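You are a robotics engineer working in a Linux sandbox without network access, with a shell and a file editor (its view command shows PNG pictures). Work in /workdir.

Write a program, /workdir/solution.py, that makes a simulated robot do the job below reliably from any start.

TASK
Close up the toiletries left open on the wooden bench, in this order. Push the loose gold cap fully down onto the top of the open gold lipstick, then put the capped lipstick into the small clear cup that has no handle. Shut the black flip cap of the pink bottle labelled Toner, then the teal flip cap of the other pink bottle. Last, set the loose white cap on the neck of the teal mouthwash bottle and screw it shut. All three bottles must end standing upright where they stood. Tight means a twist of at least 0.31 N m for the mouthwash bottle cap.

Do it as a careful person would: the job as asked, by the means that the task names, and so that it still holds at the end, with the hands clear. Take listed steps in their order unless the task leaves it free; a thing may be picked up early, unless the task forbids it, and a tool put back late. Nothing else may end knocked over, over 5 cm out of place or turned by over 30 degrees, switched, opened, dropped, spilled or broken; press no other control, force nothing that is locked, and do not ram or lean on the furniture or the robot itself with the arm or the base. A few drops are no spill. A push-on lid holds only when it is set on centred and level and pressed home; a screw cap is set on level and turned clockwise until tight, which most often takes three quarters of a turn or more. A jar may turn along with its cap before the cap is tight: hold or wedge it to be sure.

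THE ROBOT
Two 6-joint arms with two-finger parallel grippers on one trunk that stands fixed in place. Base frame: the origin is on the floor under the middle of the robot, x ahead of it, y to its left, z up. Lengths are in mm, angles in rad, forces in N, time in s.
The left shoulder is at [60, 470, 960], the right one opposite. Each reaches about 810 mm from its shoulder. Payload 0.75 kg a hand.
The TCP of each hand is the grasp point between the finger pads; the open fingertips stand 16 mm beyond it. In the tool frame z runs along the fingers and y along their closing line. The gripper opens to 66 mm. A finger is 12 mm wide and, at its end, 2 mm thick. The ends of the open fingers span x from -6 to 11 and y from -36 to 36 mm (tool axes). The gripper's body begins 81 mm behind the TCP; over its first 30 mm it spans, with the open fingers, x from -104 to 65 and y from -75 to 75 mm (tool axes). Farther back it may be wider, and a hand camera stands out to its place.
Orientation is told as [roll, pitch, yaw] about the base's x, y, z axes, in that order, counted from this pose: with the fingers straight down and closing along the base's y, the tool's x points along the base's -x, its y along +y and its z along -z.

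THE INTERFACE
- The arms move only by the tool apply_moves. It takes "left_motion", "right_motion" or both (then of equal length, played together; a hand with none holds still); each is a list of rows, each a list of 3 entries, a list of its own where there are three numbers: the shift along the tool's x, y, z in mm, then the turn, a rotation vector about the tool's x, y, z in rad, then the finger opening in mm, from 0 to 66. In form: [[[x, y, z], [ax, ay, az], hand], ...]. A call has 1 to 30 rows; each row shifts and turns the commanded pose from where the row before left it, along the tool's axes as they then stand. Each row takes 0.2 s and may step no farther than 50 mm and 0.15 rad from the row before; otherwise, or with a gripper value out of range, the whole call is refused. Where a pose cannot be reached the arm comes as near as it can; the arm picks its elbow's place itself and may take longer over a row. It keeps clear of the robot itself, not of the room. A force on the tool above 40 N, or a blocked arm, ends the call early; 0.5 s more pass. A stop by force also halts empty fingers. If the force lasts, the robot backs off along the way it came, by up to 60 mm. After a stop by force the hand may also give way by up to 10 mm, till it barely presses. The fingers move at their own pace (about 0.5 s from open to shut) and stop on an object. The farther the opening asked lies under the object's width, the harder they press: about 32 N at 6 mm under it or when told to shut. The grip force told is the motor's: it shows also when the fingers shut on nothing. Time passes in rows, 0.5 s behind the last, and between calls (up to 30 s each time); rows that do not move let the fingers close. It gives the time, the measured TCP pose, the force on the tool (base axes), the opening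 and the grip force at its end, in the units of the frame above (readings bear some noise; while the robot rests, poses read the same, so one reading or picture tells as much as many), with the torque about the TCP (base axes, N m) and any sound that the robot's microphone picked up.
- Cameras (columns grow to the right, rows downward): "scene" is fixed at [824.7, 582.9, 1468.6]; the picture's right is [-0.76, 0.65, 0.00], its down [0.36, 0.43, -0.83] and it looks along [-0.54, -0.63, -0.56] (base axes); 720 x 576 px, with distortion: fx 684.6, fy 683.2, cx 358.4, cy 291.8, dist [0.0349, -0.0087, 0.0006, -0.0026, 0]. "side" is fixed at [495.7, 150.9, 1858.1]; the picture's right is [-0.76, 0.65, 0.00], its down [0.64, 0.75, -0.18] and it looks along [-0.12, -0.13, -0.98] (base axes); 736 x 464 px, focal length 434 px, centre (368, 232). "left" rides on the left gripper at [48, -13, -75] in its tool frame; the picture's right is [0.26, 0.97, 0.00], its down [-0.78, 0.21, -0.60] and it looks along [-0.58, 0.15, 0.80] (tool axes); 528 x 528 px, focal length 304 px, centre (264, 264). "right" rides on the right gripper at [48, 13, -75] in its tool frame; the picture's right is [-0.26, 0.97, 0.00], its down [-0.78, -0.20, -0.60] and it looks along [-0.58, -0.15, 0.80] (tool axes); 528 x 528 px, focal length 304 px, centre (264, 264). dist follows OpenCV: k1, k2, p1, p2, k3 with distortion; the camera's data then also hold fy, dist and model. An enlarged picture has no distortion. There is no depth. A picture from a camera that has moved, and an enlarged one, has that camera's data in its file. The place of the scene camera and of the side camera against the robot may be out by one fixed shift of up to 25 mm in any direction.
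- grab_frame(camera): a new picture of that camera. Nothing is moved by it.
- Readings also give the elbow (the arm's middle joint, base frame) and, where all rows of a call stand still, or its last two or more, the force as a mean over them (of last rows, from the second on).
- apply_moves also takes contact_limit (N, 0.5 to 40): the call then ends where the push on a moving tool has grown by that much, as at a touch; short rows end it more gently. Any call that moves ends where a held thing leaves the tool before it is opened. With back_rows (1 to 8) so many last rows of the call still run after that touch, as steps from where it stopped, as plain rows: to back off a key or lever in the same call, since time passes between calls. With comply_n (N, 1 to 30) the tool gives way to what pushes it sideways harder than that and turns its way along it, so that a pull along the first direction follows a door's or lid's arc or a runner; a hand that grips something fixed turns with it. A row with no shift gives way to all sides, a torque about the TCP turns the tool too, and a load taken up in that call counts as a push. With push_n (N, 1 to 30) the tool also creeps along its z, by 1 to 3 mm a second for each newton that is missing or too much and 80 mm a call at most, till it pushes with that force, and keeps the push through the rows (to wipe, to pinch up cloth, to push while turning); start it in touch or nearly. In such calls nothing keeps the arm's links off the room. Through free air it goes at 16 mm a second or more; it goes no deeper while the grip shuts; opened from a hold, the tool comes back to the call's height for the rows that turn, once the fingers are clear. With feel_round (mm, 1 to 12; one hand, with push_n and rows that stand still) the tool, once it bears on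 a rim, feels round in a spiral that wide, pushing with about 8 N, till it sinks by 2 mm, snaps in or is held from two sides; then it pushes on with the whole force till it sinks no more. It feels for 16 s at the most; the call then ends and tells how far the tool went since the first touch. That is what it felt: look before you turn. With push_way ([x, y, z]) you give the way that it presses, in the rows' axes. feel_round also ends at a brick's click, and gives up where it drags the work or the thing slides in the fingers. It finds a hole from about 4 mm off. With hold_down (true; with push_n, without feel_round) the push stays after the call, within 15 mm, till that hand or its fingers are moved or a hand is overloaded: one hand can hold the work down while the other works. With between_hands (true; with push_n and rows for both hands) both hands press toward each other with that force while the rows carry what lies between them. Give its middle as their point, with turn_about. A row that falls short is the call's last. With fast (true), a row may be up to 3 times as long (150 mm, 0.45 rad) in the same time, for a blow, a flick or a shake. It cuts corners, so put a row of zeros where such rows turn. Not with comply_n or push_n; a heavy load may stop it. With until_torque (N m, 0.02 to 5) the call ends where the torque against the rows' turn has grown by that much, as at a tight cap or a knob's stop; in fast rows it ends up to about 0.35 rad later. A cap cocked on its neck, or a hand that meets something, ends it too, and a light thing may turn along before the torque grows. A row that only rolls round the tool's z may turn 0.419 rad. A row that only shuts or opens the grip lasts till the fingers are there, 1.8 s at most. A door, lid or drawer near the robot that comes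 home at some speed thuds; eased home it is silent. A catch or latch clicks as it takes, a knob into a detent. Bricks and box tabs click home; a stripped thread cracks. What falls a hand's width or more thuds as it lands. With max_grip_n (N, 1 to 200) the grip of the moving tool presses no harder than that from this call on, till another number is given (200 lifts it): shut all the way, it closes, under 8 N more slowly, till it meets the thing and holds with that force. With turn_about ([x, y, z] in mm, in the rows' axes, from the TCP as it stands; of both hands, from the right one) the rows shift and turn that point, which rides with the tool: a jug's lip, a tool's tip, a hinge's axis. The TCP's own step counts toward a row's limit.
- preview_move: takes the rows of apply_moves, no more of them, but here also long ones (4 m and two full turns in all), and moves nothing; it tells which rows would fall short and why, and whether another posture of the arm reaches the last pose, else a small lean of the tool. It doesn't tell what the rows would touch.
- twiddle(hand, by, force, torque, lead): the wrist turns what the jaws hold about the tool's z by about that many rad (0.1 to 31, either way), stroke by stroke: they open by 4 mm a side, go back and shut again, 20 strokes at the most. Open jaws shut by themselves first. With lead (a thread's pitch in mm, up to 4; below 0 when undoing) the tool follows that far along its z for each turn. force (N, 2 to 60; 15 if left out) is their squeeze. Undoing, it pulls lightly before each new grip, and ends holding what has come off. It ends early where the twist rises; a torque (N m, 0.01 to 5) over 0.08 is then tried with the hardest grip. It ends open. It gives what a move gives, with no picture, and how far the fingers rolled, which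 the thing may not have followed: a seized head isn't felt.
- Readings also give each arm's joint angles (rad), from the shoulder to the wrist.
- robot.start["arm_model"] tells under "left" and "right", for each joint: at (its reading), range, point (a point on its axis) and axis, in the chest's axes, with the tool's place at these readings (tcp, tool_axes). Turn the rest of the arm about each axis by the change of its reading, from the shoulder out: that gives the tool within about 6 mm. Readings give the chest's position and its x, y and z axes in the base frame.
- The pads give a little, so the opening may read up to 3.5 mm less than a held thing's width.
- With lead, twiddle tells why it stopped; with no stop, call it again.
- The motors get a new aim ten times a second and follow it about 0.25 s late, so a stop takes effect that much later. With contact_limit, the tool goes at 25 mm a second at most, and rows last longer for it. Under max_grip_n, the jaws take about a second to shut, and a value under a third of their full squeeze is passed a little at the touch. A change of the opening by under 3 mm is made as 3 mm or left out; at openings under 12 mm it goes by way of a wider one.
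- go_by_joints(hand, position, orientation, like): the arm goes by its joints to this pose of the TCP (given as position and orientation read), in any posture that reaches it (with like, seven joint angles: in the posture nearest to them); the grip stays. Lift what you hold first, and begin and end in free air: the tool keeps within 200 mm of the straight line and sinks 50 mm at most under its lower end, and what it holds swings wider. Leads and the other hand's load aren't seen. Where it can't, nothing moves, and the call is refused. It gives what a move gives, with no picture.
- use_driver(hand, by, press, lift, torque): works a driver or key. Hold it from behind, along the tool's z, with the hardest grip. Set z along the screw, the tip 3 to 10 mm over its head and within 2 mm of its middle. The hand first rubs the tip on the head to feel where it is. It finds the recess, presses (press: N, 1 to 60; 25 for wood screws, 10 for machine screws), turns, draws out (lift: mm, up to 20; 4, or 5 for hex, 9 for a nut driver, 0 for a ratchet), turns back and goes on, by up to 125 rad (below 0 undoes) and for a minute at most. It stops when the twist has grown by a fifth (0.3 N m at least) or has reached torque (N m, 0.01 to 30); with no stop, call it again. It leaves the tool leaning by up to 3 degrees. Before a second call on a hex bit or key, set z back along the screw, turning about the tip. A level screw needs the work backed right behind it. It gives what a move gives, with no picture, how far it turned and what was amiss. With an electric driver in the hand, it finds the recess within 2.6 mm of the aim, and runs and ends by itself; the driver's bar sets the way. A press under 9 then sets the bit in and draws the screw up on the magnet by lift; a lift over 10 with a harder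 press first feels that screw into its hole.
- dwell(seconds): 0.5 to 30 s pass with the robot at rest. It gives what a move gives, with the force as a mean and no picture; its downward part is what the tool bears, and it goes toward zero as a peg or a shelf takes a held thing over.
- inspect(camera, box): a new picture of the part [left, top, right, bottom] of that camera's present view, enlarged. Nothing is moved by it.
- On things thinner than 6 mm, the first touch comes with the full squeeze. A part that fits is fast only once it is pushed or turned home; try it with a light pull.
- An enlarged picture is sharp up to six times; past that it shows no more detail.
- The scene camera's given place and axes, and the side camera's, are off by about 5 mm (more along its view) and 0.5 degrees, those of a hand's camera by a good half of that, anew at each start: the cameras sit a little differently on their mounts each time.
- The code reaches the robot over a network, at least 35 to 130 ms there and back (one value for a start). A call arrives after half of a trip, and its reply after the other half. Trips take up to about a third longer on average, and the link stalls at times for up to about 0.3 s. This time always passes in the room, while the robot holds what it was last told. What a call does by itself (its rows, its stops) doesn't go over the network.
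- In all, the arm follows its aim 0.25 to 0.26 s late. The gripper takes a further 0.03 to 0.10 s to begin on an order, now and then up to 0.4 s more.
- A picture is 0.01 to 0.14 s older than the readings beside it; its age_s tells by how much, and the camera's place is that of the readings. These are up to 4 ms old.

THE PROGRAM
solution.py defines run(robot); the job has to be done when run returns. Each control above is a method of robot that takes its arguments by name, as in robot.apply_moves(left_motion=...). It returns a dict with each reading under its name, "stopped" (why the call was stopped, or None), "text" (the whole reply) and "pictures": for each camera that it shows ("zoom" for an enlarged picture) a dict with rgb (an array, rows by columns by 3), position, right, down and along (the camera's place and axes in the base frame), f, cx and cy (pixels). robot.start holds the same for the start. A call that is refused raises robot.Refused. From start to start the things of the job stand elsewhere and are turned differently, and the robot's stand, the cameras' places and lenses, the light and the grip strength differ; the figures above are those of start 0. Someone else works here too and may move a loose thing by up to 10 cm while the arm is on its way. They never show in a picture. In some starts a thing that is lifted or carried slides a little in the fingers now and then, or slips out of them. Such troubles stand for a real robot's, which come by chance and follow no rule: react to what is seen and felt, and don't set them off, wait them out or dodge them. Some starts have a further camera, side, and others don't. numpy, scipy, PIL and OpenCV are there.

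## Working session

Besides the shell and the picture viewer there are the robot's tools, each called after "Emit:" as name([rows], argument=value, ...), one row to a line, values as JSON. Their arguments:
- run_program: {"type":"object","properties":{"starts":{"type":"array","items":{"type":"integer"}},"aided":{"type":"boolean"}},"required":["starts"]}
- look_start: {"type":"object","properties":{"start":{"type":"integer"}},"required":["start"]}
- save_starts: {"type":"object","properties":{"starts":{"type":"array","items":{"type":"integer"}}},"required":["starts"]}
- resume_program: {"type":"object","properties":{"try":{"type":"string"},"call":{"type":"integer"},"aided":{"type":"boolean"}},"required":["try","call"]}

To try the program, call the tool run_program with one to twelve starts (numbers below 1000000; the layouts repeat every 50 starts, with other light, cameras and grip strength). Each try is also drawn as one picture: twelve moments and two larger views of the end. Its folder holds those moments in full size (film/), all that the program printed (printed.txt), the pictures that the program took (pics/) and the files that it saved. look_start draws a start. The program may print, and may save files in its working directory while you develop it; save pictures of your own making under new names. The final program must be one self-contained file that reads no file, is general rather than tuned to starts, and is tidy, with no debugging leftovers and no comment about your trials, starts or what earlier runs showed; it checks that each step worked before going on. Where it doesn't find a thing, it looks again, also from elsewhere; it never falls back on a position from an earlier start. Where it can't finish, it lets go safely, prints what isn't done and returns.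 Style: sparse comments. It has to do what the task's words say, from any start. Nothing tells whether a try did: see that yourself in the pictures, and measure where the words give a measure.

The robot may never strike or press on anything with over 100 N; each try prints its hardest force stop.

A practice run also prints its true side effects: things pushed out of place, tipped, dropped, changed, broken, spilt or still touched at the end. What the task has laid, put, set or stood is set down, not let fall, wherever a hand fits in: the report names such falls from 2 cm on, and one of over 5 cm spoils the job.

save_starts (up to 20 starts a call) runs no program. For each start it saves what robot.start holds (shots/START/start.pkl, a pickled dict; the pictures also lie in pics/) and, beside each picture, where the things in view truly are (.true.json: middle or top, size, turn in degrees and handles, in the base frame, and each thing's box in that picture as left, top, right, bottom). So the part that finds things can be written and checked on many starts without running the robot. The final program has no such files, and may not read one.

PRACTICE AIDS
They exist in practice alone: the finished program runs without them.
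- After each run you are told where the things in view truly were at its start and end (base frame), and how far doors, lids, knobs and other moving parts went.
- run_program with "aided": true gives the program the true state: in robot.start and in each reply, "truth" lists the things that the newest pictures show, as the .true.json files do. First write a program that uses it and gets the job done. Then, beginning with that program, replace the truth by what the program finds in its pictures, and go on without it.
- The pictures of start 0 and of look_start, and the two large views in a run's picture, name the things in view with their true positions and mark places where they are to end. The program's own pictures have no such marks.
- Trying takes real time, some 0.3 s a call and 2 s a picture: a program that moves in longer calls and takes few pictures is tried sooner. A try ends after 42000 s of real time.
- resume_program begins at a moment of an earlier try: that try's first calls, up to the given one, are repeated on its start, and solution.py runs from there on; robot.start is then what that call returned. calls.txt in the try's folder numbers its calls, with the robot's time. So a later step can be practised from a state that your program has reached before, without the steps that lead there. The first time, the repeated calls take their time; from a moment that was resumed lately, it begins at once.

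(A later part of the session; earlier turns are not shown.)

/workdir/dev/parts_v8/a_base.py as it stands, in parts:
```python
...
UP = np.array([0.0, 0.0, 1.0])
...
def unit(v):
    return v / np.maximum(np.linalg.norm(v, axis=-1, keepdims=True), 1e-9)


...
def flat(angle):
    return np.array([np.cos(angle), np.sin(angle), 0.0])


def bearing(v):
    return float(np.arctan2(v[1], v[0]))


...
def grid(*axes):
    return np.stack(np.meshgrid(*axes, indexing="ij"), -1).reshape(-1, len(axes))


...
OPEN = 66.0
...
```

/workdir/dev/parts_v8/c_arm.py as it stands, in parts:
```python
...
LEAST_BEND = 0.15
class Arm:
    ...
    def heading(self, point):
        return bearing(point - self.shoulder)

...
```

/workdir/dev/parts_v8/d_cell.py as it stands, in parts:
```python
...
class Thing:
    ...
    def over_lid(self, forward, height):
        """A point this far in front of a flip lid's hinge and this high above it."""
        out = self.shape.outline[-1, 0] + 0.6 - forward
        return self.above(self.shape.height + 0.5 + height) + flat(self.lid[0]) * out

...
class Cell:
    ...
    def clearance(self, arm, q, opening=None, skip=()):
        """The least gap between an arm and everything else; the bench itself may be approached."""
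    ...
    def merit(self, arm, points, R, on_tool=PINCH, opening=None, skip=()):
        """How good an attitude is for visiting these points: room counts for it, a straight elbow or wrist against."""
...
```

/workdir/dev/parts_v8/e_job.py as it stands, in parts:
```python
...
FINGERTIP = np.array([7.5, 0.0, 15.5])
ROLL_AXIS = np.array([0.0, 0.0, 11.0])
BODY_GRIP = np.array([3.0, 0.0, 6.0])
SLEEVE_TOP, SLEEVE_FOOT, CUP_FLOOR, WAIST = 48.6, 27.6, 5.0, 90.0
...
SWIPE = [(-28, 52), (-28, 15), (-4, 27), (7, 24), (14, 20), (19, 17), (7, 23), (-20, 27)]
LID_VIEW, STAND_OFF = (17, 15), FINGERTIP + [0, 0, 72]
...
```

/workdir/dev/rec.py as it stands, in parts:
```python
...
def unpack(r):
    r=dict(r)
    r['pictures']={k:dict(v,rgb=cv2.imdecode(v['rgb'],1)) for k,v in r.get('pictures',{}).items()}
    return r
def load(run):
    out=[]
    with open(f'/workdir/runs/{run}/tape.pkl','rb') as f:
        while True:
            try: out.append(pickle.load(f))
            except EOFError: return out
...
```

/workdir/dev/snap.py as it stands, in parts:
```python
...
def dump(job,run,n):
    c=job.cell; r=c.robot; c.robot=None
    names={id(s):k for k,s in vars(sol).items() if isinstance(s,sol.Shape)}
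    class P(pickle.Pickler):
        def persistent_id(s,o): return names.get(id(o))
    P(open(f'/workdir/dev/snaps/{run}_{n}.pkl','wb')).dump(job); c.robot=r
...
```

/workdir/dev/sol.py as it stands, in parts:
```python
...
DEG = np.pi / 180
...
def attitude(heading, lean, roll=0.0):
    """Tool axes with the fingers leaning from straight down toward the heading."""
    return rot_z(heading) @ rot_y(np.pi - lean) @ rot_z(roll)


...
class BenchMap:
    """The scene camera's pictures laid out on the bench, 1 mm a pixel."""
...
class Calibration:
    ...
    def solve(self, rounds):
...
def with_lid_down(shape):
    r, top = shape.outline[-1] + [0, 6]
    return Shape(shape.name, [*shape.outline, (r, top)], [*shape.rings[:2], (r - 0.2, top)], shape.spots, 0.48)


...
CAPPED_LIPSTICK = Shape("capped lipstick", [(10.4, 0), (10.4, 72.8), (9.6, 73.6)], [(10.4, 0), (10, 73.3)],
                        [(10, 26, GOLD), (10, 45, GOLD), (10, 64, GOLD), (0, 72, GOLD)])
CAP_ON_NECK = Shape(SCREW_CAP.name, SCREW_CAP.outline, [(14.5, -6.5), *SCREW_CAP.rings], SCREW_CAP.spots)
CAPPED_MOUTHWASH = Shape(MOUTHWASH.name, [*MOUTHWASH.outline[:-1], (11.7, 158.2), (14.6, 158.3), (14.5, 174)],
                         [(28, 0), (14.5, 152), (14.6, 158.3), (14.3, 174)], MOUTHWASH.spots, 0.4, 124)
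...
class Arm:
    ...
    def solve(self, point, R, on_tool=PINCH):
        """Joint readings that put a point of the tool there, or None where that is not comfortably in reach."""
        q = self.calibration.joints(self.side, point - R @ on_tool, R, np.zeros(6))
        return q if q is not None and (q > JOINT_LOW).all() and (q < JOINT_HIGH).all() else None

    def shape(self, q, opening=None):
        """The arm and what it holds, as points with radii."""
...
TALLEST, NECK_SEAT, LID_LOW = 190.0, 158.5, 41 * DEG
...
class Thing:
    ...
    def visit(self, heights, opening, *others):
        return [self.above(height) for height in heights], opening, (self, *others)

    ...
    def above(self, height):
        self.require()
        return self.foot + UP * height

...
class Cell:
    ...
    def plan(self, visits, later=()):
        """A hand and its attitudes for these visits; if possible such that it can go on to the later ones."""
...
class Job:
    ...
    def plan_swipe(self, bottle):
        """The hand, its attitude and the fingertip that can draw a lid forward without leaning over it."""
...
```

View /workdir/runs/046_start47/film.png

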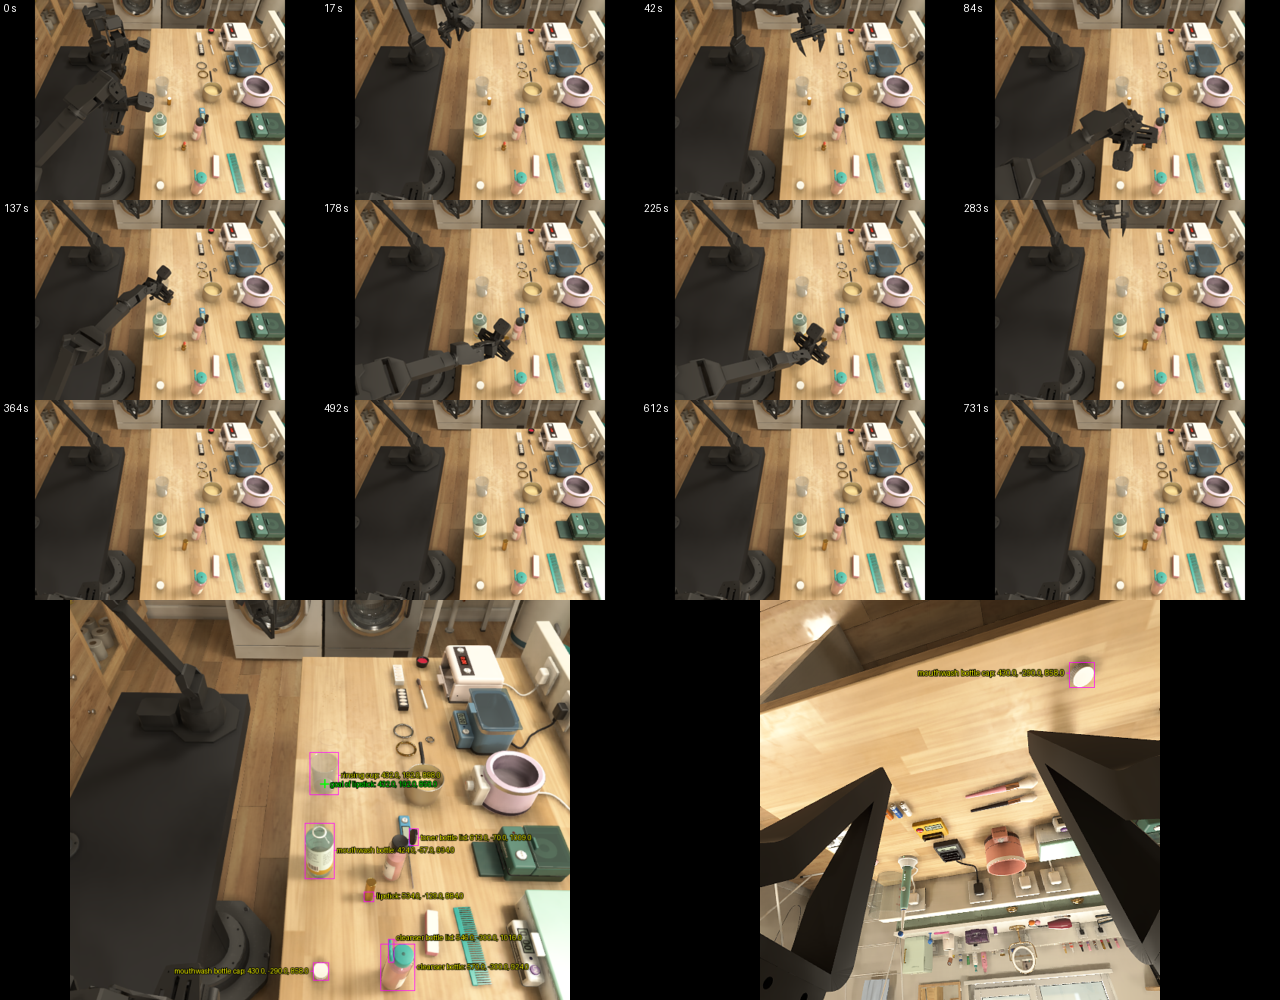

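```bash
cd /workdir/dev; cp -r parts parts_v8; cp sol.py sol_v8.py; ls *.py; grep -l "plan(" *.py; nproc
```

```text
an1.py
an10.py
an2.py
an3.py
an4.py
an5.py
an6.py
an7.py
an8.py
an9.py
cam1.py
col1.py
ds.py
ev.py
exp1.py
exp10.py
exp2.py
exp3.py
exp4.py
exp5.py
exp6.py
exp7.py
exp8.py
exp9.py
ext.py
fing.py
fitm.py
grain.py
hview.py
hview2.py
kin.py
lib0.py
lt.py
m2.py
margins.py
mont.py
mv.py
ortho.py
plan1.py
plan2.py
plan3.py
pt.py
rec.py
rp.py
s1.py
s2.py
s3.py
s4.py
se1.py
se2.py
slide.py
slide2.py
slide3.py
snap.py
sol.py
sol_027.py
sol_040.py
sol_v1.py
sol_v8.py
st.py
stub_tr.py
sub.py
summ.py
summ2.py
sw.py
tile.py
tr.py
tw.py
v1.py
v2.py
v3.py
v4.py
v5.py
sol.py
sol_040.py
sol_v8.py
2
```

```bash
cd /workdir/dev; cat pt.py; echo ------; sed -n 1,60p ev.py; ls ../shots | wc -l; ls ../shots | tr '\n' ' '
```

```text
"""press test: new press after the resume point, stop after the second lid"""
import tr,sol,textwrap,sys
from sol import *
def main(rb):
    ns=dict(vars(sol)); exec(textwrap.dedent(open('/tmp/press_new.txt').read()),ns); new,old=ns['press'],Arm.press
    Arm.press=lambda arm,*a:(new if rb.n>=rb.upto else old)(arm,*a)
    def stop(j): raise SystemExit
    Job.cap_mouthwash=stop
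    try: tr.main(rb)
    except SystemExit: pass
------
"""emulated troubles"""
import tr, sol
from tr import *
def shove(cell,thing,rng):
    posts=cell.posts((thing,))
    for _ in range(200):
        f=thing.foot+flat(rng.uniform(0,6.3))*rng.uniform(25,100)
        if (cdist([f[:2]],posts[:,:2])-posts[:,2]).min()>thing.shape.radius+35 and f[0]>320 and norm(f-thing.foot)>0 and f[0]<560:
            log('EVENT believed place of',thing.shape.name,'shifted by',f-thing.foot); thing.foot=f; return
def before(name,count,act):
    f=getattr(Job,name); left=[count]
    def g(job,*a,**k):
        if left[0]>0 and act(job,*a) is not False: left[0]-=1
        return f(job,*a,**k)
    setattr(Job,name,g)
def main(rb):
    rng=np.random.default_rng(1)
    key=int(rb.start['left_position'][0]*10+rb.start['right_position'][1]*10)
    import os
    mode=int(os.getcwd().split('start')[-1])%4 if 'start' in os.getcwd() else key%4
    print('mode',mode,os.getcwd())
    if mode==0:
        before('cap_lipstick',1,lambda j:shove(j.cell,j.gold_cap,rng))
        before('fit_on',2,lambda j,arm,base,*a:shove(j.cell,base,rng))
    if mode==1:
        seat=Job.seat
        Job.seat=lambda j,arm,base,h,forces,sound:seat(j,arm,base,h,(0.5,) if sound else forces,sound)
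        before('shut_lid',1,lambda j,b:shove(j.cell,b,rng))
    if mode==2:
        before('stow_lipstick',2,lambda j:shove(j.cell,j.cup,rng))
        before('screw_mouthwash',1,lambda j:shove(j.cell,j.mouthwash,rng))
    if mode==3:
        before('fit_on',2,lambda j,arm,base,*a:shove(j.cell,base,rng) if base is j.mouthwash else False)
        roll=Arm.roll; n=[0]
        def r(arm,a):
            n[0]+=1
            if n[0]==25: raise Trouble('EVENT in tighten')
            return roll(arm,a)
        Arm.roll=r
    tr.main(rb)
40
0 1 10 11 12 13 14 15 16 17 18 19 2 20 21 22 23 24 25 26 27 28 29 3 30 31 32 33 34 35 36 37 38 39 4 5 6 7 8 9 
```

```bash
cd /workdir/dev; ls ../shots/3 ../shots/3/pics; python3 - <<'E'
import json,glob,numpy as np,pickle
L={}
for s in range(40):
    d={}
    for f in glob.glob(f'/workdir/shots/{s}/**/*.true.json',recursive=True):
        j=json.load(open(f)); j=j if isinstance(j,list) else j.get('things',j)
        for t in j: d[t['name']]=t['centre'][:2] if 'centre' in t else None
    L[s]={k:d.get(k) for k in ('lipstick cap','lipstick','rinsing cup','toner bottle','cleanser bottle','mouthwash bottle','mouthwash bottle cap')}
extra={40:((420,170),(379,-62),(369,276),(448,-207)),41:((470,120),(508,-28),(474,257),(493,-116)),42:((470,220),(543,46),(521,281),(400,18)),43:((470,170),(530,-63),(526,336),(517,-181)),44:((420,170),(325,16),(442,351),(346,-69)),45:((470,170),(380,57),(445,331),(461,-9)),46:((420,220),(348,46),(429,394),(463,-76)),47:((470,120),(531,-130),(432,192),(424,-57)),48:((470,170),(411,42),(565,274),(564,-158)),49:((420,170),(475,-5),(459,314),(528,-135))}
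for s,(c,l,u,m) in extra.items():
    c=np.array(c); L[s]=dict(zip(L[0],[c,l,u,c+[120,-190],c+[100,-420],m,c+[-40,-410]]))
out={}
for s,d in L.items():
    if any(v is None for v in d.values()):
        print(s,[k for k,v in d.items() if v is None])
        ref=[(np.array(d[k])-o) for k,o in (('lipstick cap',[0,0]),('toner bottle',[120,-190]),('cleanser bottle',[100,-420]),('mouthwash bottle cap',[-40,-410])) if d[k] is not None][0]
        for k,o in (('lipstick cap',[0,0]),('toner bottle',[120,-190]),('cleanser bottle',[100,-420]),('mouthwash bottle cap',[-40,-410])):
            if d[k] is None: d[k]=ref+o
    out[s]=np.array(list(d.values()),float)
pickle.dump(out,open('layouts.pkl','wb'))
A=np.array(list(out.values())); rel=A-A[:,:1]
print(np.unique(A[:,0],axis=0,return_counts=True))
for i,k in enumerate(L[0]): print(k,rel[:,i].min(0),rel[:,i].max(0),'abs',A[:,i].min(0),A[:,i].max(0))
from scipy.spatial.distance import pdist,squareform
D=np.array([squareform(pdist(a)) for a in A]).min(0); print(D.round())
E
```

```text
../shots/3:
pics
start.pkl

../shots/3/pics:
000_left.json
000_left.png
000_left.true.json
000_right.json
000_right.png
000_right.true.json
000_scene.json
000_scene.png
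000_scene.true.json
000_side.json
000_side.png
000_side.true.json
1 ['lipstick cap']
19 ['lipstick cap']
30 ['lipstick cap']
(array([[420., 120.],
       [420., 170.],
       [420., 220.],
       [420., 270.],
       [470., 120.],
       [470., 170.],
       [470., 220.]]), array([ 4, 19,  6,  1,  6,  8,  6]))
lipstick cap [0. 0.] [0. 0.] abs [420. 120.] [470. 270.]
lipstick [-104. -250.] [119.   6.] abs [ 325. -130.] [544. 211.]
rinsing cup [-66. -55.] [119. 200.] abs [369. 116.] [565. 410.]
toner bottle [ 120. -190.] [ 120. -190.] abs [540. -70.] [590.  80.]
cleanser bottle [ 100. -420.] [ 100. -420.] abs [ 520. -300.] [ 570. -150.]
mouthwash bottle [ -98. -377.] [ 120. -166.] abs [ 322. -219.] [590.  18.]
mouthwash bottle cap [ -40. -410.] [ -40. -410.] abs [ 380. -290.] [ 430. -140.]
[[  0.  45.  75. 225. 432. 167. 412.]
 [ 45.   0. 126.  50. 174.  79. 178.]
 [ 75. 126.   0. 139. 365. 211. 372.]
 [225.  50. 139.   0. 231.  80. 272.]
 [432. 174. 365. 231.   0.  77. 140.]
 [167.  79. 211.  80.  77.   0.  76.]
 [412. 178. 372. 272. 140.  76.   0.]]
```

```bash
cd /workdir/dev; cat > dry.py <<'E'
"""planner-only test on random layouts"""
import os; os.environ['OMP_NUM_THREADS']=os.environ['OPENBLAS_NUM_THREADS']='1'
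import sys,pickle,time,numpy as np
from multiprocessing import Pool
from scipy.spatial.distance import pdist,squareform
import sol
from sol import *
START=pickle.load(open('/workdir/shots/0/start.pkl','rb')); KNOWN=pickle.load(open('layouts.pkl','rb'))
MIN=np.array([[0,45,70,0,0,70,0],[0,0,80,48,55,72,45],[0,0,0,90,0,100,0],[0,0,0,0,0,76,0],[0,0,0,0,0,76,0],[0,0,0,0,0,0,68],[0]*7])
def layout(s):
    if s<50: return KNOWN[s]
    r=np.random.default_rng(s); c=KNOWN[r.integers(50)][0]
    while True:
        a=c+np.array([[0,0],r.uniform([-105,-255],[120,10]),r.uniform([-70,-60],[120,200]),[120,-190],[100,-420],r.uniform([-100,-380],[120,-160]),[-40,-410]])
        if (squareform(pdist(a))>=MIN).all(): return a.round()
def setup(s):
    job=Job(type('R',(),dict(start=START))); cell=job.cell; cell.blanket=0
    for t,xy in zip(cell.things,layout(s)): t.foot,t.seen=np.r_[xy,850.],True
    job.toner.lid,job.cleanser.lid=(0,100*DEG),(np.pi,100*DEG)
    cell.nearest=min(t.foot[0] for t in cell.things)
    for arm in cell.arms: arm.q=arm.solve(arm.shoulder*[1,1,0]+[250,0,1140],attitude(0,.25))
    return job
def one(s):
    job=setup(s); cell=job.cell; out=[]; t0=time.time()
    def T(name,f):
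        try: r=f(); out.append(name+':'+r[0].side[0]); return r
        except Trouble: out.append(name+':FAIL')
    cap,stick,cup=job.gold_cap,job.lipstick,job.cup
    r=T('cap',lambda:cell.plan([cap.visit((36,106),43),stick.visit((64,144),26),cup.visit((75,175),26)]))
    if not r: T('cap2',lambda:cell.plan([cap.visit((36,106),43),stick.visit((64,144),26)]))
    cell.things.remove(cap); stick.shape=CAPPED_LIPSTICK
    if not r: T('stow',lambda:cell.plan([stick.visit((63,134),43),cup.visit((75,175),26)]))
    stick.foot=None
    for b in (job.toner,job.cleanser):
        T(b.shape.name[:5],lambda:job.plan_swipe(b)); b.shape,b.lid=with_lid_down(b.shape),None
    w,m=job.white_cap,job.mouthwash
    T('white',lambda:cell.plan([w.visit((10,76),52),m.visit((168,220),45,w)]))
    w.base,w.foot,w.shape,m.shape=m,m.above(NECK_SEAT),CAP_ON_NECK,CAPPED_MOUTHWASH
    T('hold',job.plan_hold)
    return f"{s} {' '.join(out)} {time.time()-t0:.0f}s cap {layout(s)[0]} stick {layout(s)[1]} cup {layout(s)[2]} mw {layout(s)[5]}"
if __name__=='__main__':
    ss=range(int(sys.argv[1]),int(sys.argv[2]))
    with Pool(2) as P:
        for l in P.imap(one,ss): print(l,flush=True)
E
timeout 500 python3 dry.py 40 50
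```

```text
40 cap:l toner:r clean:r white:r hold:r 1s cap [420. 170.] stick [379. -62.] cup [369. 276.] mw [ 448. -207.]
41 cap:l toner:r clean:r white:r hold:l 1s cap [470. 120.] stick [508. -28.] cup [474. 257.] mw [ 493. -116.]
42 cap:l toner:l clean:r white:r hold:r 1s cap [470. 220.] stick [543.  46.] cup [521. 281.] mw [400.  18.]
43 cap:l toner:r clean:r white:r hold:r 0s cap [470. 170.] stick [530. -63.] cup [526. 336.] mw [ 517. -181.]
44 cap:l toner:r clean:r white:r hold:l 0s cap [420. 170.] stick [325.  16.] cup [442. 351.] mw [346. -69.]
45 cap:l toner:r clean:r white:r hold:l 0s cap [470. 170.] stick [380.  57.] cup [445. 331.] mw [461.  -9.]
46 cap:l toner:l clean:r white:r hold:l 0s cap [420. 220.] stick [348.  46.] cup [429. 394.] mw [463. -76.]
47 cap:FAIL cap2:r stow:FAIL toner:r clean:r white:r hold:l 5s cap [470. 120.] stick [ 531. -130.] cup [432. 192.] mw [424. -57.]
48 cap:l toner:l clean:r white:r hold:r 1s cap [470. 170.] stick [411.  42.] cup [565. 274.] mw [ 564. -158.]
49 cap:l toner:r clean:r white:r hold:r 0s cap [420. 170.] stick [475.  -5.] cup [459. 314.] mw [ 528. -135.]
```

```bash
cd /workdir/dev; timeout 570 python3 dry.py 100 1000 > dry1.txt; wc -l dry1.txt; for k in cap cap2 stow toner clean white hold; do echo $k $(grep -c " $k:FAIL" dry1.txt); done; grep FAIL dry1.txt | head -60
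```

```text
900 dry1.txt
cap 28
cap2 17
stow 26
toner 4
clean 0
white 0
hold 5
115 cap:FAIL cap2:r stow:FAIL toner:r clean:r white:r hold:l 2s cap [470. 120.] stick [512. -76.] cup [477. 293.] mw [430. -67.]
126 cap:FAIL cap2:FAIL stow:FAIL toner:r clean:r white:r hold:l 1s cap [470. 170.] stick [577. -67.] cup [586. 142.] mw [393. -30.]
135 cap:l toner:FAIL clean:r white:r hold:r 0s cap [470. 170.] stick [412.  77.] cup [418. 267.] mw [515.   4.]
141 cap:FAIL cap2:FAIL stow:FAIL toner:l clean:r white:r hold:l 3s cap [470. 220.] stick [589. -35.] cup [434. 300.] mw [502. -75.]
221 cap:FAIL cap2:r stow:FAIL toner:r clean:r white:r hold:l 1s cap [420. 170.] stick [492. -79.] cup [444. 350.] mw [355. -50.]
227 cap:FAIL cap2:FAIL stow:FAIL toner:r clean:r white:r hold:l 4s cap [420. 170.] stick [406. -73.] cup [364. 269.] mw [331. -14.]
229 cap:FAIL cap2:r stow:FAIL toner:r clean:r white:r hold:l 2s cap [420. 120.] stick [ 521. -133.] cup [407. 221.] mw [ 406. -107.]
232 cap:FAIL cap2:FAIL stow:FAIL toner:l clean:r white:r hold:l 2s cap [420. 220.] stick [508.  -6.] cup [442. 357.] mw [416. -53.]
247 cap:FAIL cap2:FAIL stow:FAIL toner:r clean:r white:r hold:l 1s cap [470. 170.] stick [569. -76.] cup [426. 297.] mw [ 371. -119.]
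248 cap:FAIL cap2:r stow:FAIL toner:r clean:r white:r hold:l 2s cap [420. 120.] stick [ 479. -123.] cup [496. 258.] mw [393. -71.]
313 cap:FAIL cap2:FAIL stow:FAIL toner:r clean:r white:r hold:l 3s cap [470. 170.] stick [520. -80.] cup [516. 311.] mw [421. -85.]
323 cap:l toner:l clean:r white:r hold:FAIL 2s cap [470. 120.] stick [485. -81.] cup [411.  80.] mw [ 576. -151.]
334 cap:FAIL cap2:FAIL stow:FAIL toner:r clean:r white:r hold:r 2s cap [470. 120.] stick [ 589. -118.] cup [570. 225.] mw [ 512. -214.]
337 cap:l toner:FAIL clean:r white:r hold:r 0s cap [470. 220.] stick [431. 171.] cup [574. 322.] mw [512.  34.]
340 cap:l toner:FAIL clean:r white:r hold:l 0s cap [470. 170.] stick [492. 121.] cup [527. 362.] mw [498. -20.]
403 cap:FAIL cap2:FAIL stow:FAIL toner:r clean:r white:r hold:l 3s cap [420. 170.] stick [512. -83.] cup [402. 301.] mw [ 400. -108.]
407 cap:FAIL cap2:FAIL stow:l toner:r clean:r white:r hold:l 7s cap [470. 120.] stick [498.  22.] cup [414. 162.] mw [427. -56.]
416 cap:l toner:r clean:r white:r hold:FAIL 1s cap [470. 120.] stick [540. -65.] cup [467. 199.] mw [ 481. -243.]
442 cap:FAIL cap2:r stow:FAIL toner:r clean:r white:r hold:l 2s cap [420. 170.] stick [493. -59.] cup [405. 292.] mw [401. -17.]
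458 cap:l toner:FAIL clean:r white:r hold:l 1s cap [470. 120.] stick [ 435. -111.] cup [417. 312.] mw [513. -51.]
487 cap:FAIL cap2:FAIL stow:FAIL toner:l clean:r white:r hold:l 3s cap [420. 170.] stick [495. -78.] cup [521. 193.] mw [406. -69.]
523 cap:FAIL cap2:r stow:l toner:r clean:r white:r hold:FAIL 3s cap [470. 120.] stick [ 496. -125.] cup [450. 191.] mw [ 487. -240.]
530 cap:l toner:r clean:r white:r hold:FAIL 2s cap [470. 120.] stick [ 463. -117.] cup [408. 173.] mw [ 476. -228.]
627 cap:FAIL cap2:FAIL stow:FAIL toner:r clean:r white:r hold:l 3s cap [470. 170.] stick [494. -81.] cup [555. 210.] mw [392. -45.]
637 cap:FAIL cap2:FAIL stow:FAIL toner:r clean:r white:r hold:l 2s cap [420. 170.] stick [475. -58.] cup [473. 336.] mw [360.  -3.]
675 cap:FAIL cap2:FAIL stow:FAIL toner:r clean:r white:r hold:l 2s cap [420. 170.] stick [423. -85.] cup [380. 348.] mw [352.  -3.]
682 cap:FAIL cap2:r stow:FAIL toner:r clean:r white:r hold:l 3s cap [420. 170.] stick [463. -76.] cup [526. 218.] mw [364. -34.]
691 cap:FAIL cap2:r stow:FAIL toner:r clean:r white:r hold:l 3s cap [470. 120.] stick [ 467. -121.] cup [557. 155.] mw [411. -66.]
714 cap:FAIL cap2:r stow:FAIL toner:r clean:r white:r hold:l 2s cap [470. 120.] stick [494. -87.] cup [567. 146.] mw [374. -45.]
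741 cap:FAIL cap2:r stow:FAIL toner:l clean:r white:r hold:r 1s cap [420. 170.] stick [491. -73.] cup [483. 351.] mw [456.   4.]
773 cap:FAIL cap2:FAIL stow:FAIL toner:l clean:r white:r hold:r 2s cap [470. 220.] stick [521. -16.] cup [419. 382.] mw [431.  42.]
791 cap:FAIL cap2:r stow:FAIL toner:r clean:r white:r hold:l 2s cap [420. 120.] stick [ 525. -133.] cup [444. 213.] mw [ 353. -139.]
824 cap:FAIL cap2:FAIL stow:FAIL toner:l clean:r white:r hold:r 2s cap [470. 220.] stick [501. -29.] cup [571. 337.] mw [418.  54.]
886 cap:FAIL cap2:FAIL stow:FAIL toner:r clean:r white:r hold:r 3s cap [420. 170.] stick [536. -72.] cup [511. 183.] mw [ 518. -173.]
895 cap:l toner:r clean:r white:r hold:FAIL 3s cap [420. 120.] stick [ 381. -127.] cup [358.  66.] mw [ 455. -256.]
936 cap:FAIL cap2:FAIL stow:FAIL toner:l clean:r white:r hold:l 6s cap [420. 170.] stick [519. -73.] cup [400. 256.] mw [ 439. -123.]
```

```bash
cd /workdir/dev; cat > dbg1.py <<'E'
from dry import *
np.set_printoptions(precision=2,suppress=True,linewidth=200)
for s in (135,337,340,458):
    job=setup(s); cell=job.cell; job.gold_cap.foot=job.lipstick.foot=None
    b=job.toner; hinge=flat(b.lid[0]); print(s,b.foot,job.mouthwash.foot)
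    res=[]
    for arm in cell.arms:
        for lean,turn in grid(np.arange(0.12,1.6,0.08),np.arange(-1.6,1.61,0.1)):
            R=attitude(arm.heading(b.foot)+turn,lean)
            ok=R[:,2]@hinge<0.12 or unit(R[:2,2])@hinge[:2]<np.cos(52*DEG)
            tip=np.array([5,np.copysign(30,R[:,1]@hinge),15.5])
            q1=[arm.solve(b.over_lid(*SWIPE[i]),R,tip) for i in (0,1,5)]
            q2=[arm.solve(p,R,FINGERTIP) for p in [b.over_lid(26,5),b.over_lid(*LID_VIEW)-R@(STAND_OFF-FINGERTIP)]]
            if not ok or any(q is None for q in q1+q2): continue
            c=[cell.clearance(arm,q,60,(b,)) for q in q1]+[cell.clearance(arm,q,0,(b,)) for q in q2]
            res.append((min(c),arm.side,lean,turn,np.degrees(bearing(R[:,2])),np.array(c),min(abs(q[4]) for q in q1+q2),min(q[2] for q in q1+q2)))
    res.sort(key=lambda r:-r[0]); print(len(res))
    for r in res[:5]: print('   ',*[np.round(x,2) if not isinstance(x,str) else x for x in r])
E
python3 dbg1.py
```

```text
135 [590. -20. 850.] [515.   4. 850.]
66
    2.11 right 1.24 0.6 74.72 [36.38  6.34  2.11 13.42 24.6 ] 0.74 0.78
    1.95 right 1.16 0.6 74.72 [48.94 19.85  1.95 24.56 26.47] 0.75 0.66
    1.54 left 1.08 -0.2 -54.22 [20.23  1.54  8.85  1.72 38.39] 0.4 0.53
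    0.11 right 1.16 0.5 68.99 [45.24 26.34  0.11 35.35 25.33] 0.62 0.79
    -0.09 right 1.08 0.5 68.99 [46.78 27.96 -0.09 35.95 31.26] 0.66 0.66
337 [590.  30. 850.] [512.  34. 850.]
66
    2.96 left 0.92 -0.3 -56.89 [46.5  11.44  2.96 19.7  58.98] 0.63 0.53
    0.08 left 1.0 -0.3 -56.89 [42.09  6.5   0.08 17.89 57.22] 0.51 0.74
    -2.06 left 1.0 -0.4 -62.62 [42.05 10.96 -2.06 21.62 62.54] 0.61 0.68
    -2.85 left 1.08 -0.3 -56.89 [37.28  2.21 -2.85 15.44 55.77] 0.42 0.88
    -3.38 left 1.48 -0.8 -85.54 [42.72 23.9  -3.38 29.14 57.95] 1.05 0.71
340 [590. -20. 850.] [498. -20. 850.]
66
    3.95 left 1.4 -0.6 -77.14 [46.11 27.25  3.95 36.88 77.37] 0.76 0.65
    3.83 left 1.32 -0.6 -77.14 [48.19 29.1   3.83 37.96 78.99] 0.75 0.54
    1.66 right 1.24 0.6 74.72 [36.38  6.34  1.66 13.42 24.6 ] 0.74 0.78
    1.44 right 1.16 0.6 74.72 [49.52 19.85  1.44 24.56 26.47] 0.75 0.66
    1.27 left 1.48 -0.6 -77.14 [44.24 25.85  1.27 35.74 74.68] 0.8 0.72
458 [590. -70. 850.] [513. -51. 850.]
68
    3.91 right 1.16 0.8 82.88 [41.67 15.41  3.91 13.95 26.24] 0.99 0.68
    3.72 right 1.08 0.8 82.88 [50.39 25.56  3.72 28.15 32.34] 1.0 0.55
    1.92 right 1.24 0.7 77.15 [37.64  6.52  1.92 10.7  24.95] 0.86 0.93
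    1.8 right 1.16 0.7 77.15 [49.79 20.94  1.8  23.13 26.81] 0.86 0.85
    1.61 right 1.08 0.7 77.15 [50.64 31.52  1.61 36.01 33.02] 0.88 0.75
```

```bash
cd /workdir/dev; cat > dbg2.py <<'E'
from dry import *
np.set_printoptions(precision=0,suppress=True,linewidth=220)
for s in (323,416,523,530,895):
    job=setup(s); cell=job.cell; job.gold_cap.foot=job.lipstick.foot=None
    for b in (job.toner,job.cleanser): b.shape,b.lid=with_lid_down(b.shape),None
    w,m=job.white_cap,job.mouthwash
    w.base,w.foot,w.shape,m.shape=m,m.above(NECK_SEAT),CAP_ON_NECK,CAPPED_MOUTHWASH
    own=(m,w); print(s,'mw',m.foot,'ton',job.toner.foot,'cl',job.cleanser.foot,'cup',job.cup.foot,'nearest',cell.nearest)
    for h in cell.arms:
        out=[]
        for turn in np.arange(-1.2,1.21,0.2):
            R=attitude(h.heading(m.foot)+turn,1.35); r=[]
            for back in (0,70):
                g=BODY_GRIP+[0,0,back]; q=h.solve(m.foot+UP*WAIST,R,g)
                r.append(-99 if q is None else -98 if q[2]<0.8 else -97 if abs(q[4])<LEAST_BEND else cell.clearance(h,q,OPEN,own))
            out.append(min(r))
        print('  hold',h.side,np.array(out))
        ys=np.arange(-300,200,20)
        print('  turn',h.side,[(int(y),int(max([0]+[x for x in range(300,620,20) if cell.merit(h,[np.array([x,y,850+z]) for z in (162,195)],attitude(h.heading(np.array([x,y,0])),0),ROLL_AXIS,45,own)>12]))) for y in ys[::2]])
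E
python3 dbg2.py
```

```text
323 mw [ 576. -151.  850.] ton [590. -70. 850.] cl [ 570. -300.  850.] cup [411.  80. 850.] nearest 411.0
  hold left [-99 -99 -99 -99 -99 -99 -99 -99 -99 -99 -99 -99 -99]
  turn left [(-300, 0), (-260, 0), (-220, 0), (-180, 0), (-140, 0), (-100, 0), (-60, 0), (-20, 0), (20, 300), (60, 360), (100, 400), (140, 440), (180, 480)]
  hold right [ -6.   4.  15.  21.  24.  26.  26.   7.  -6. -19. -21. -19. -18.]
  turn right [(-300, 520), (-260, 520), (-220, 500), (-180, 480), (-140, 440), (-100, 400), (-60, 360), (-20, 300), (20, 0), (60, 0), (100, 0), (140, 0), (180, 0)]
416 mw [ 481. -243.  850.] ton [590. -70. 850.] cl [ 570. -300.  850.] cup [467. 199. 850.] nearest 430.0
  hold left [-99 -99 -99 -99 -99 -99 -99 -99 -99 -99 -99 -99 -99]
  turn left [(-300, 0), (-260, 0), (-220, 0), (-180, 0), (-140, 0), (-100, 0), (-60, 0), (-20, 0), (20, 300), (60, 360), (100, 400), (140, 440), (180, 480)]
  hold right [ 65.  65.  65.  62.  56.  51.  48.  46.  42.  32.  21.   4. -13.]
  turn right [(-300, 520), (-260, 520), (-220, 500), (-180, 480), (-140, 440), (-100, 400), (-60, 360), (-20, 300), (20, 0), (60, 0), (100, 0), (140, 0), (180, 0)]
523 mw [ 487. -240.  850.] ton [590. -70. 850.] cl [ 570. -300.  850.] cup [450. 191. 850.] nearest 430.0
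  hold left [-99 -99 -99 -99 -99 -99 -99 -99 -99 -99 -99 -99 -99]
  turn left [(-300, 0), (-260, 0), (-220, 0), (-180, 0), (-140, 0), (-100, 0), (-60, 0), (-20, 0), (20, 300), (60, 360), (100, 400), (140, 440), (180, 480)]
  hold right [ 65.  65.  64.  58.  51.  47.  44.  42.  37.  26.  16.  -1. -16.]
  turn right [(-300, 520), (-260, 520), (-220, 500), (-180, 480), (-140, 440), (-100, 400), (-60, 360), (-20, 300), (20, 0), (60, 0), (100, 0), (140, 0), (180, 0)]
530 mw [ 476. -228.  850.] ton [590. -70. 850.] cl [ 570. -300.  850.] cup [408. 173. 850.] nearest 408.0
  hold left [-99 -99 -99 -99 -99 -99 -99 -99 -99 -99 -99 -99 -99]
  turn left [(-300, 0), (-260, 0), (-220, 0), (-180, 0), (-140, 0), (-100, 0), (-60, 0), (-20, 0), (20, 300), (60, 360), (100, 400), (140, 440), (180, 480)]
  hold right [ 65.  65.  65.  65.  65.  62.  60.  56.  48.  37.  18.  -1. -16.]
  turn right [(-300, 520), (-260, 520), (-220, 500), (-180, 480), (-140, 440), (-100, 400), (-60, 360), (-20, 300), (20, 0), (60, 0), (100, 0), (140, 0), (180, 0)]
895 mw [ 455. -256.  850.] ton [540. -70. 850.] cl [ 520. -300.  850.] cup [358.  66. 850.] nearest 358.0
  hold left [-99 -99 -99 -99 -99 -99 -99 -99 -99 -99 -99 -99 -99]
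  turn left [(-300, 0), (-260, 0), (-220, 0), (-180, 0), (-140, 0), (-100, 0), (-60, 0), (-20, 0), (20, 300), (60, 360), (100, 400), (140, 440), (180, 480)]
  hold right [ 50.  50.  43.  36.  30.  24.  21.  19.  15.   8.  -2. -12. -21.]
  turn right [(-300, 480), (-260, 480), (-220, 500), (-180, 480), (-140, 440), (-100, 400), (-60, 360), (-20, 300), (20, 0), (60, 0), (100, 0), (140, 0), (180, 0)]
```

```bash
cd /workdir/dev; cat > mask1.py <<'E'
import glob,sys,cv2,numpy as np
from rec import load,unpack
from sol import *
runs=sorted(glob.glob('/workdir/runs/04[0124]_*'))[::2][:12]; ims=[]
for r in runs:
    T=load(r.split('/')[-1]); z=[unpack(x)['pictures']['zoom'] for n,k,x in T[:25] if n=='inspect']
    m=BenchMap(z,850.); im=m.rgb.copy(); im[~m.mask]=(im[~m.mask]*0.45+np.array([0,0,110])).astype(np.uint8)
    im=cv2.resize(im[200:1100,:450,::-1],None,fx=.55,fy=.55,interpolation=cv2.INTER_AREA); ims.append(im)
cv2.imwrite('/tmp/m.png',np.vstack([np.hstack(ims[:6]),np.hstack(ims[6:12])]))
E
python3 mask1.py
```

```text
(no output)
```

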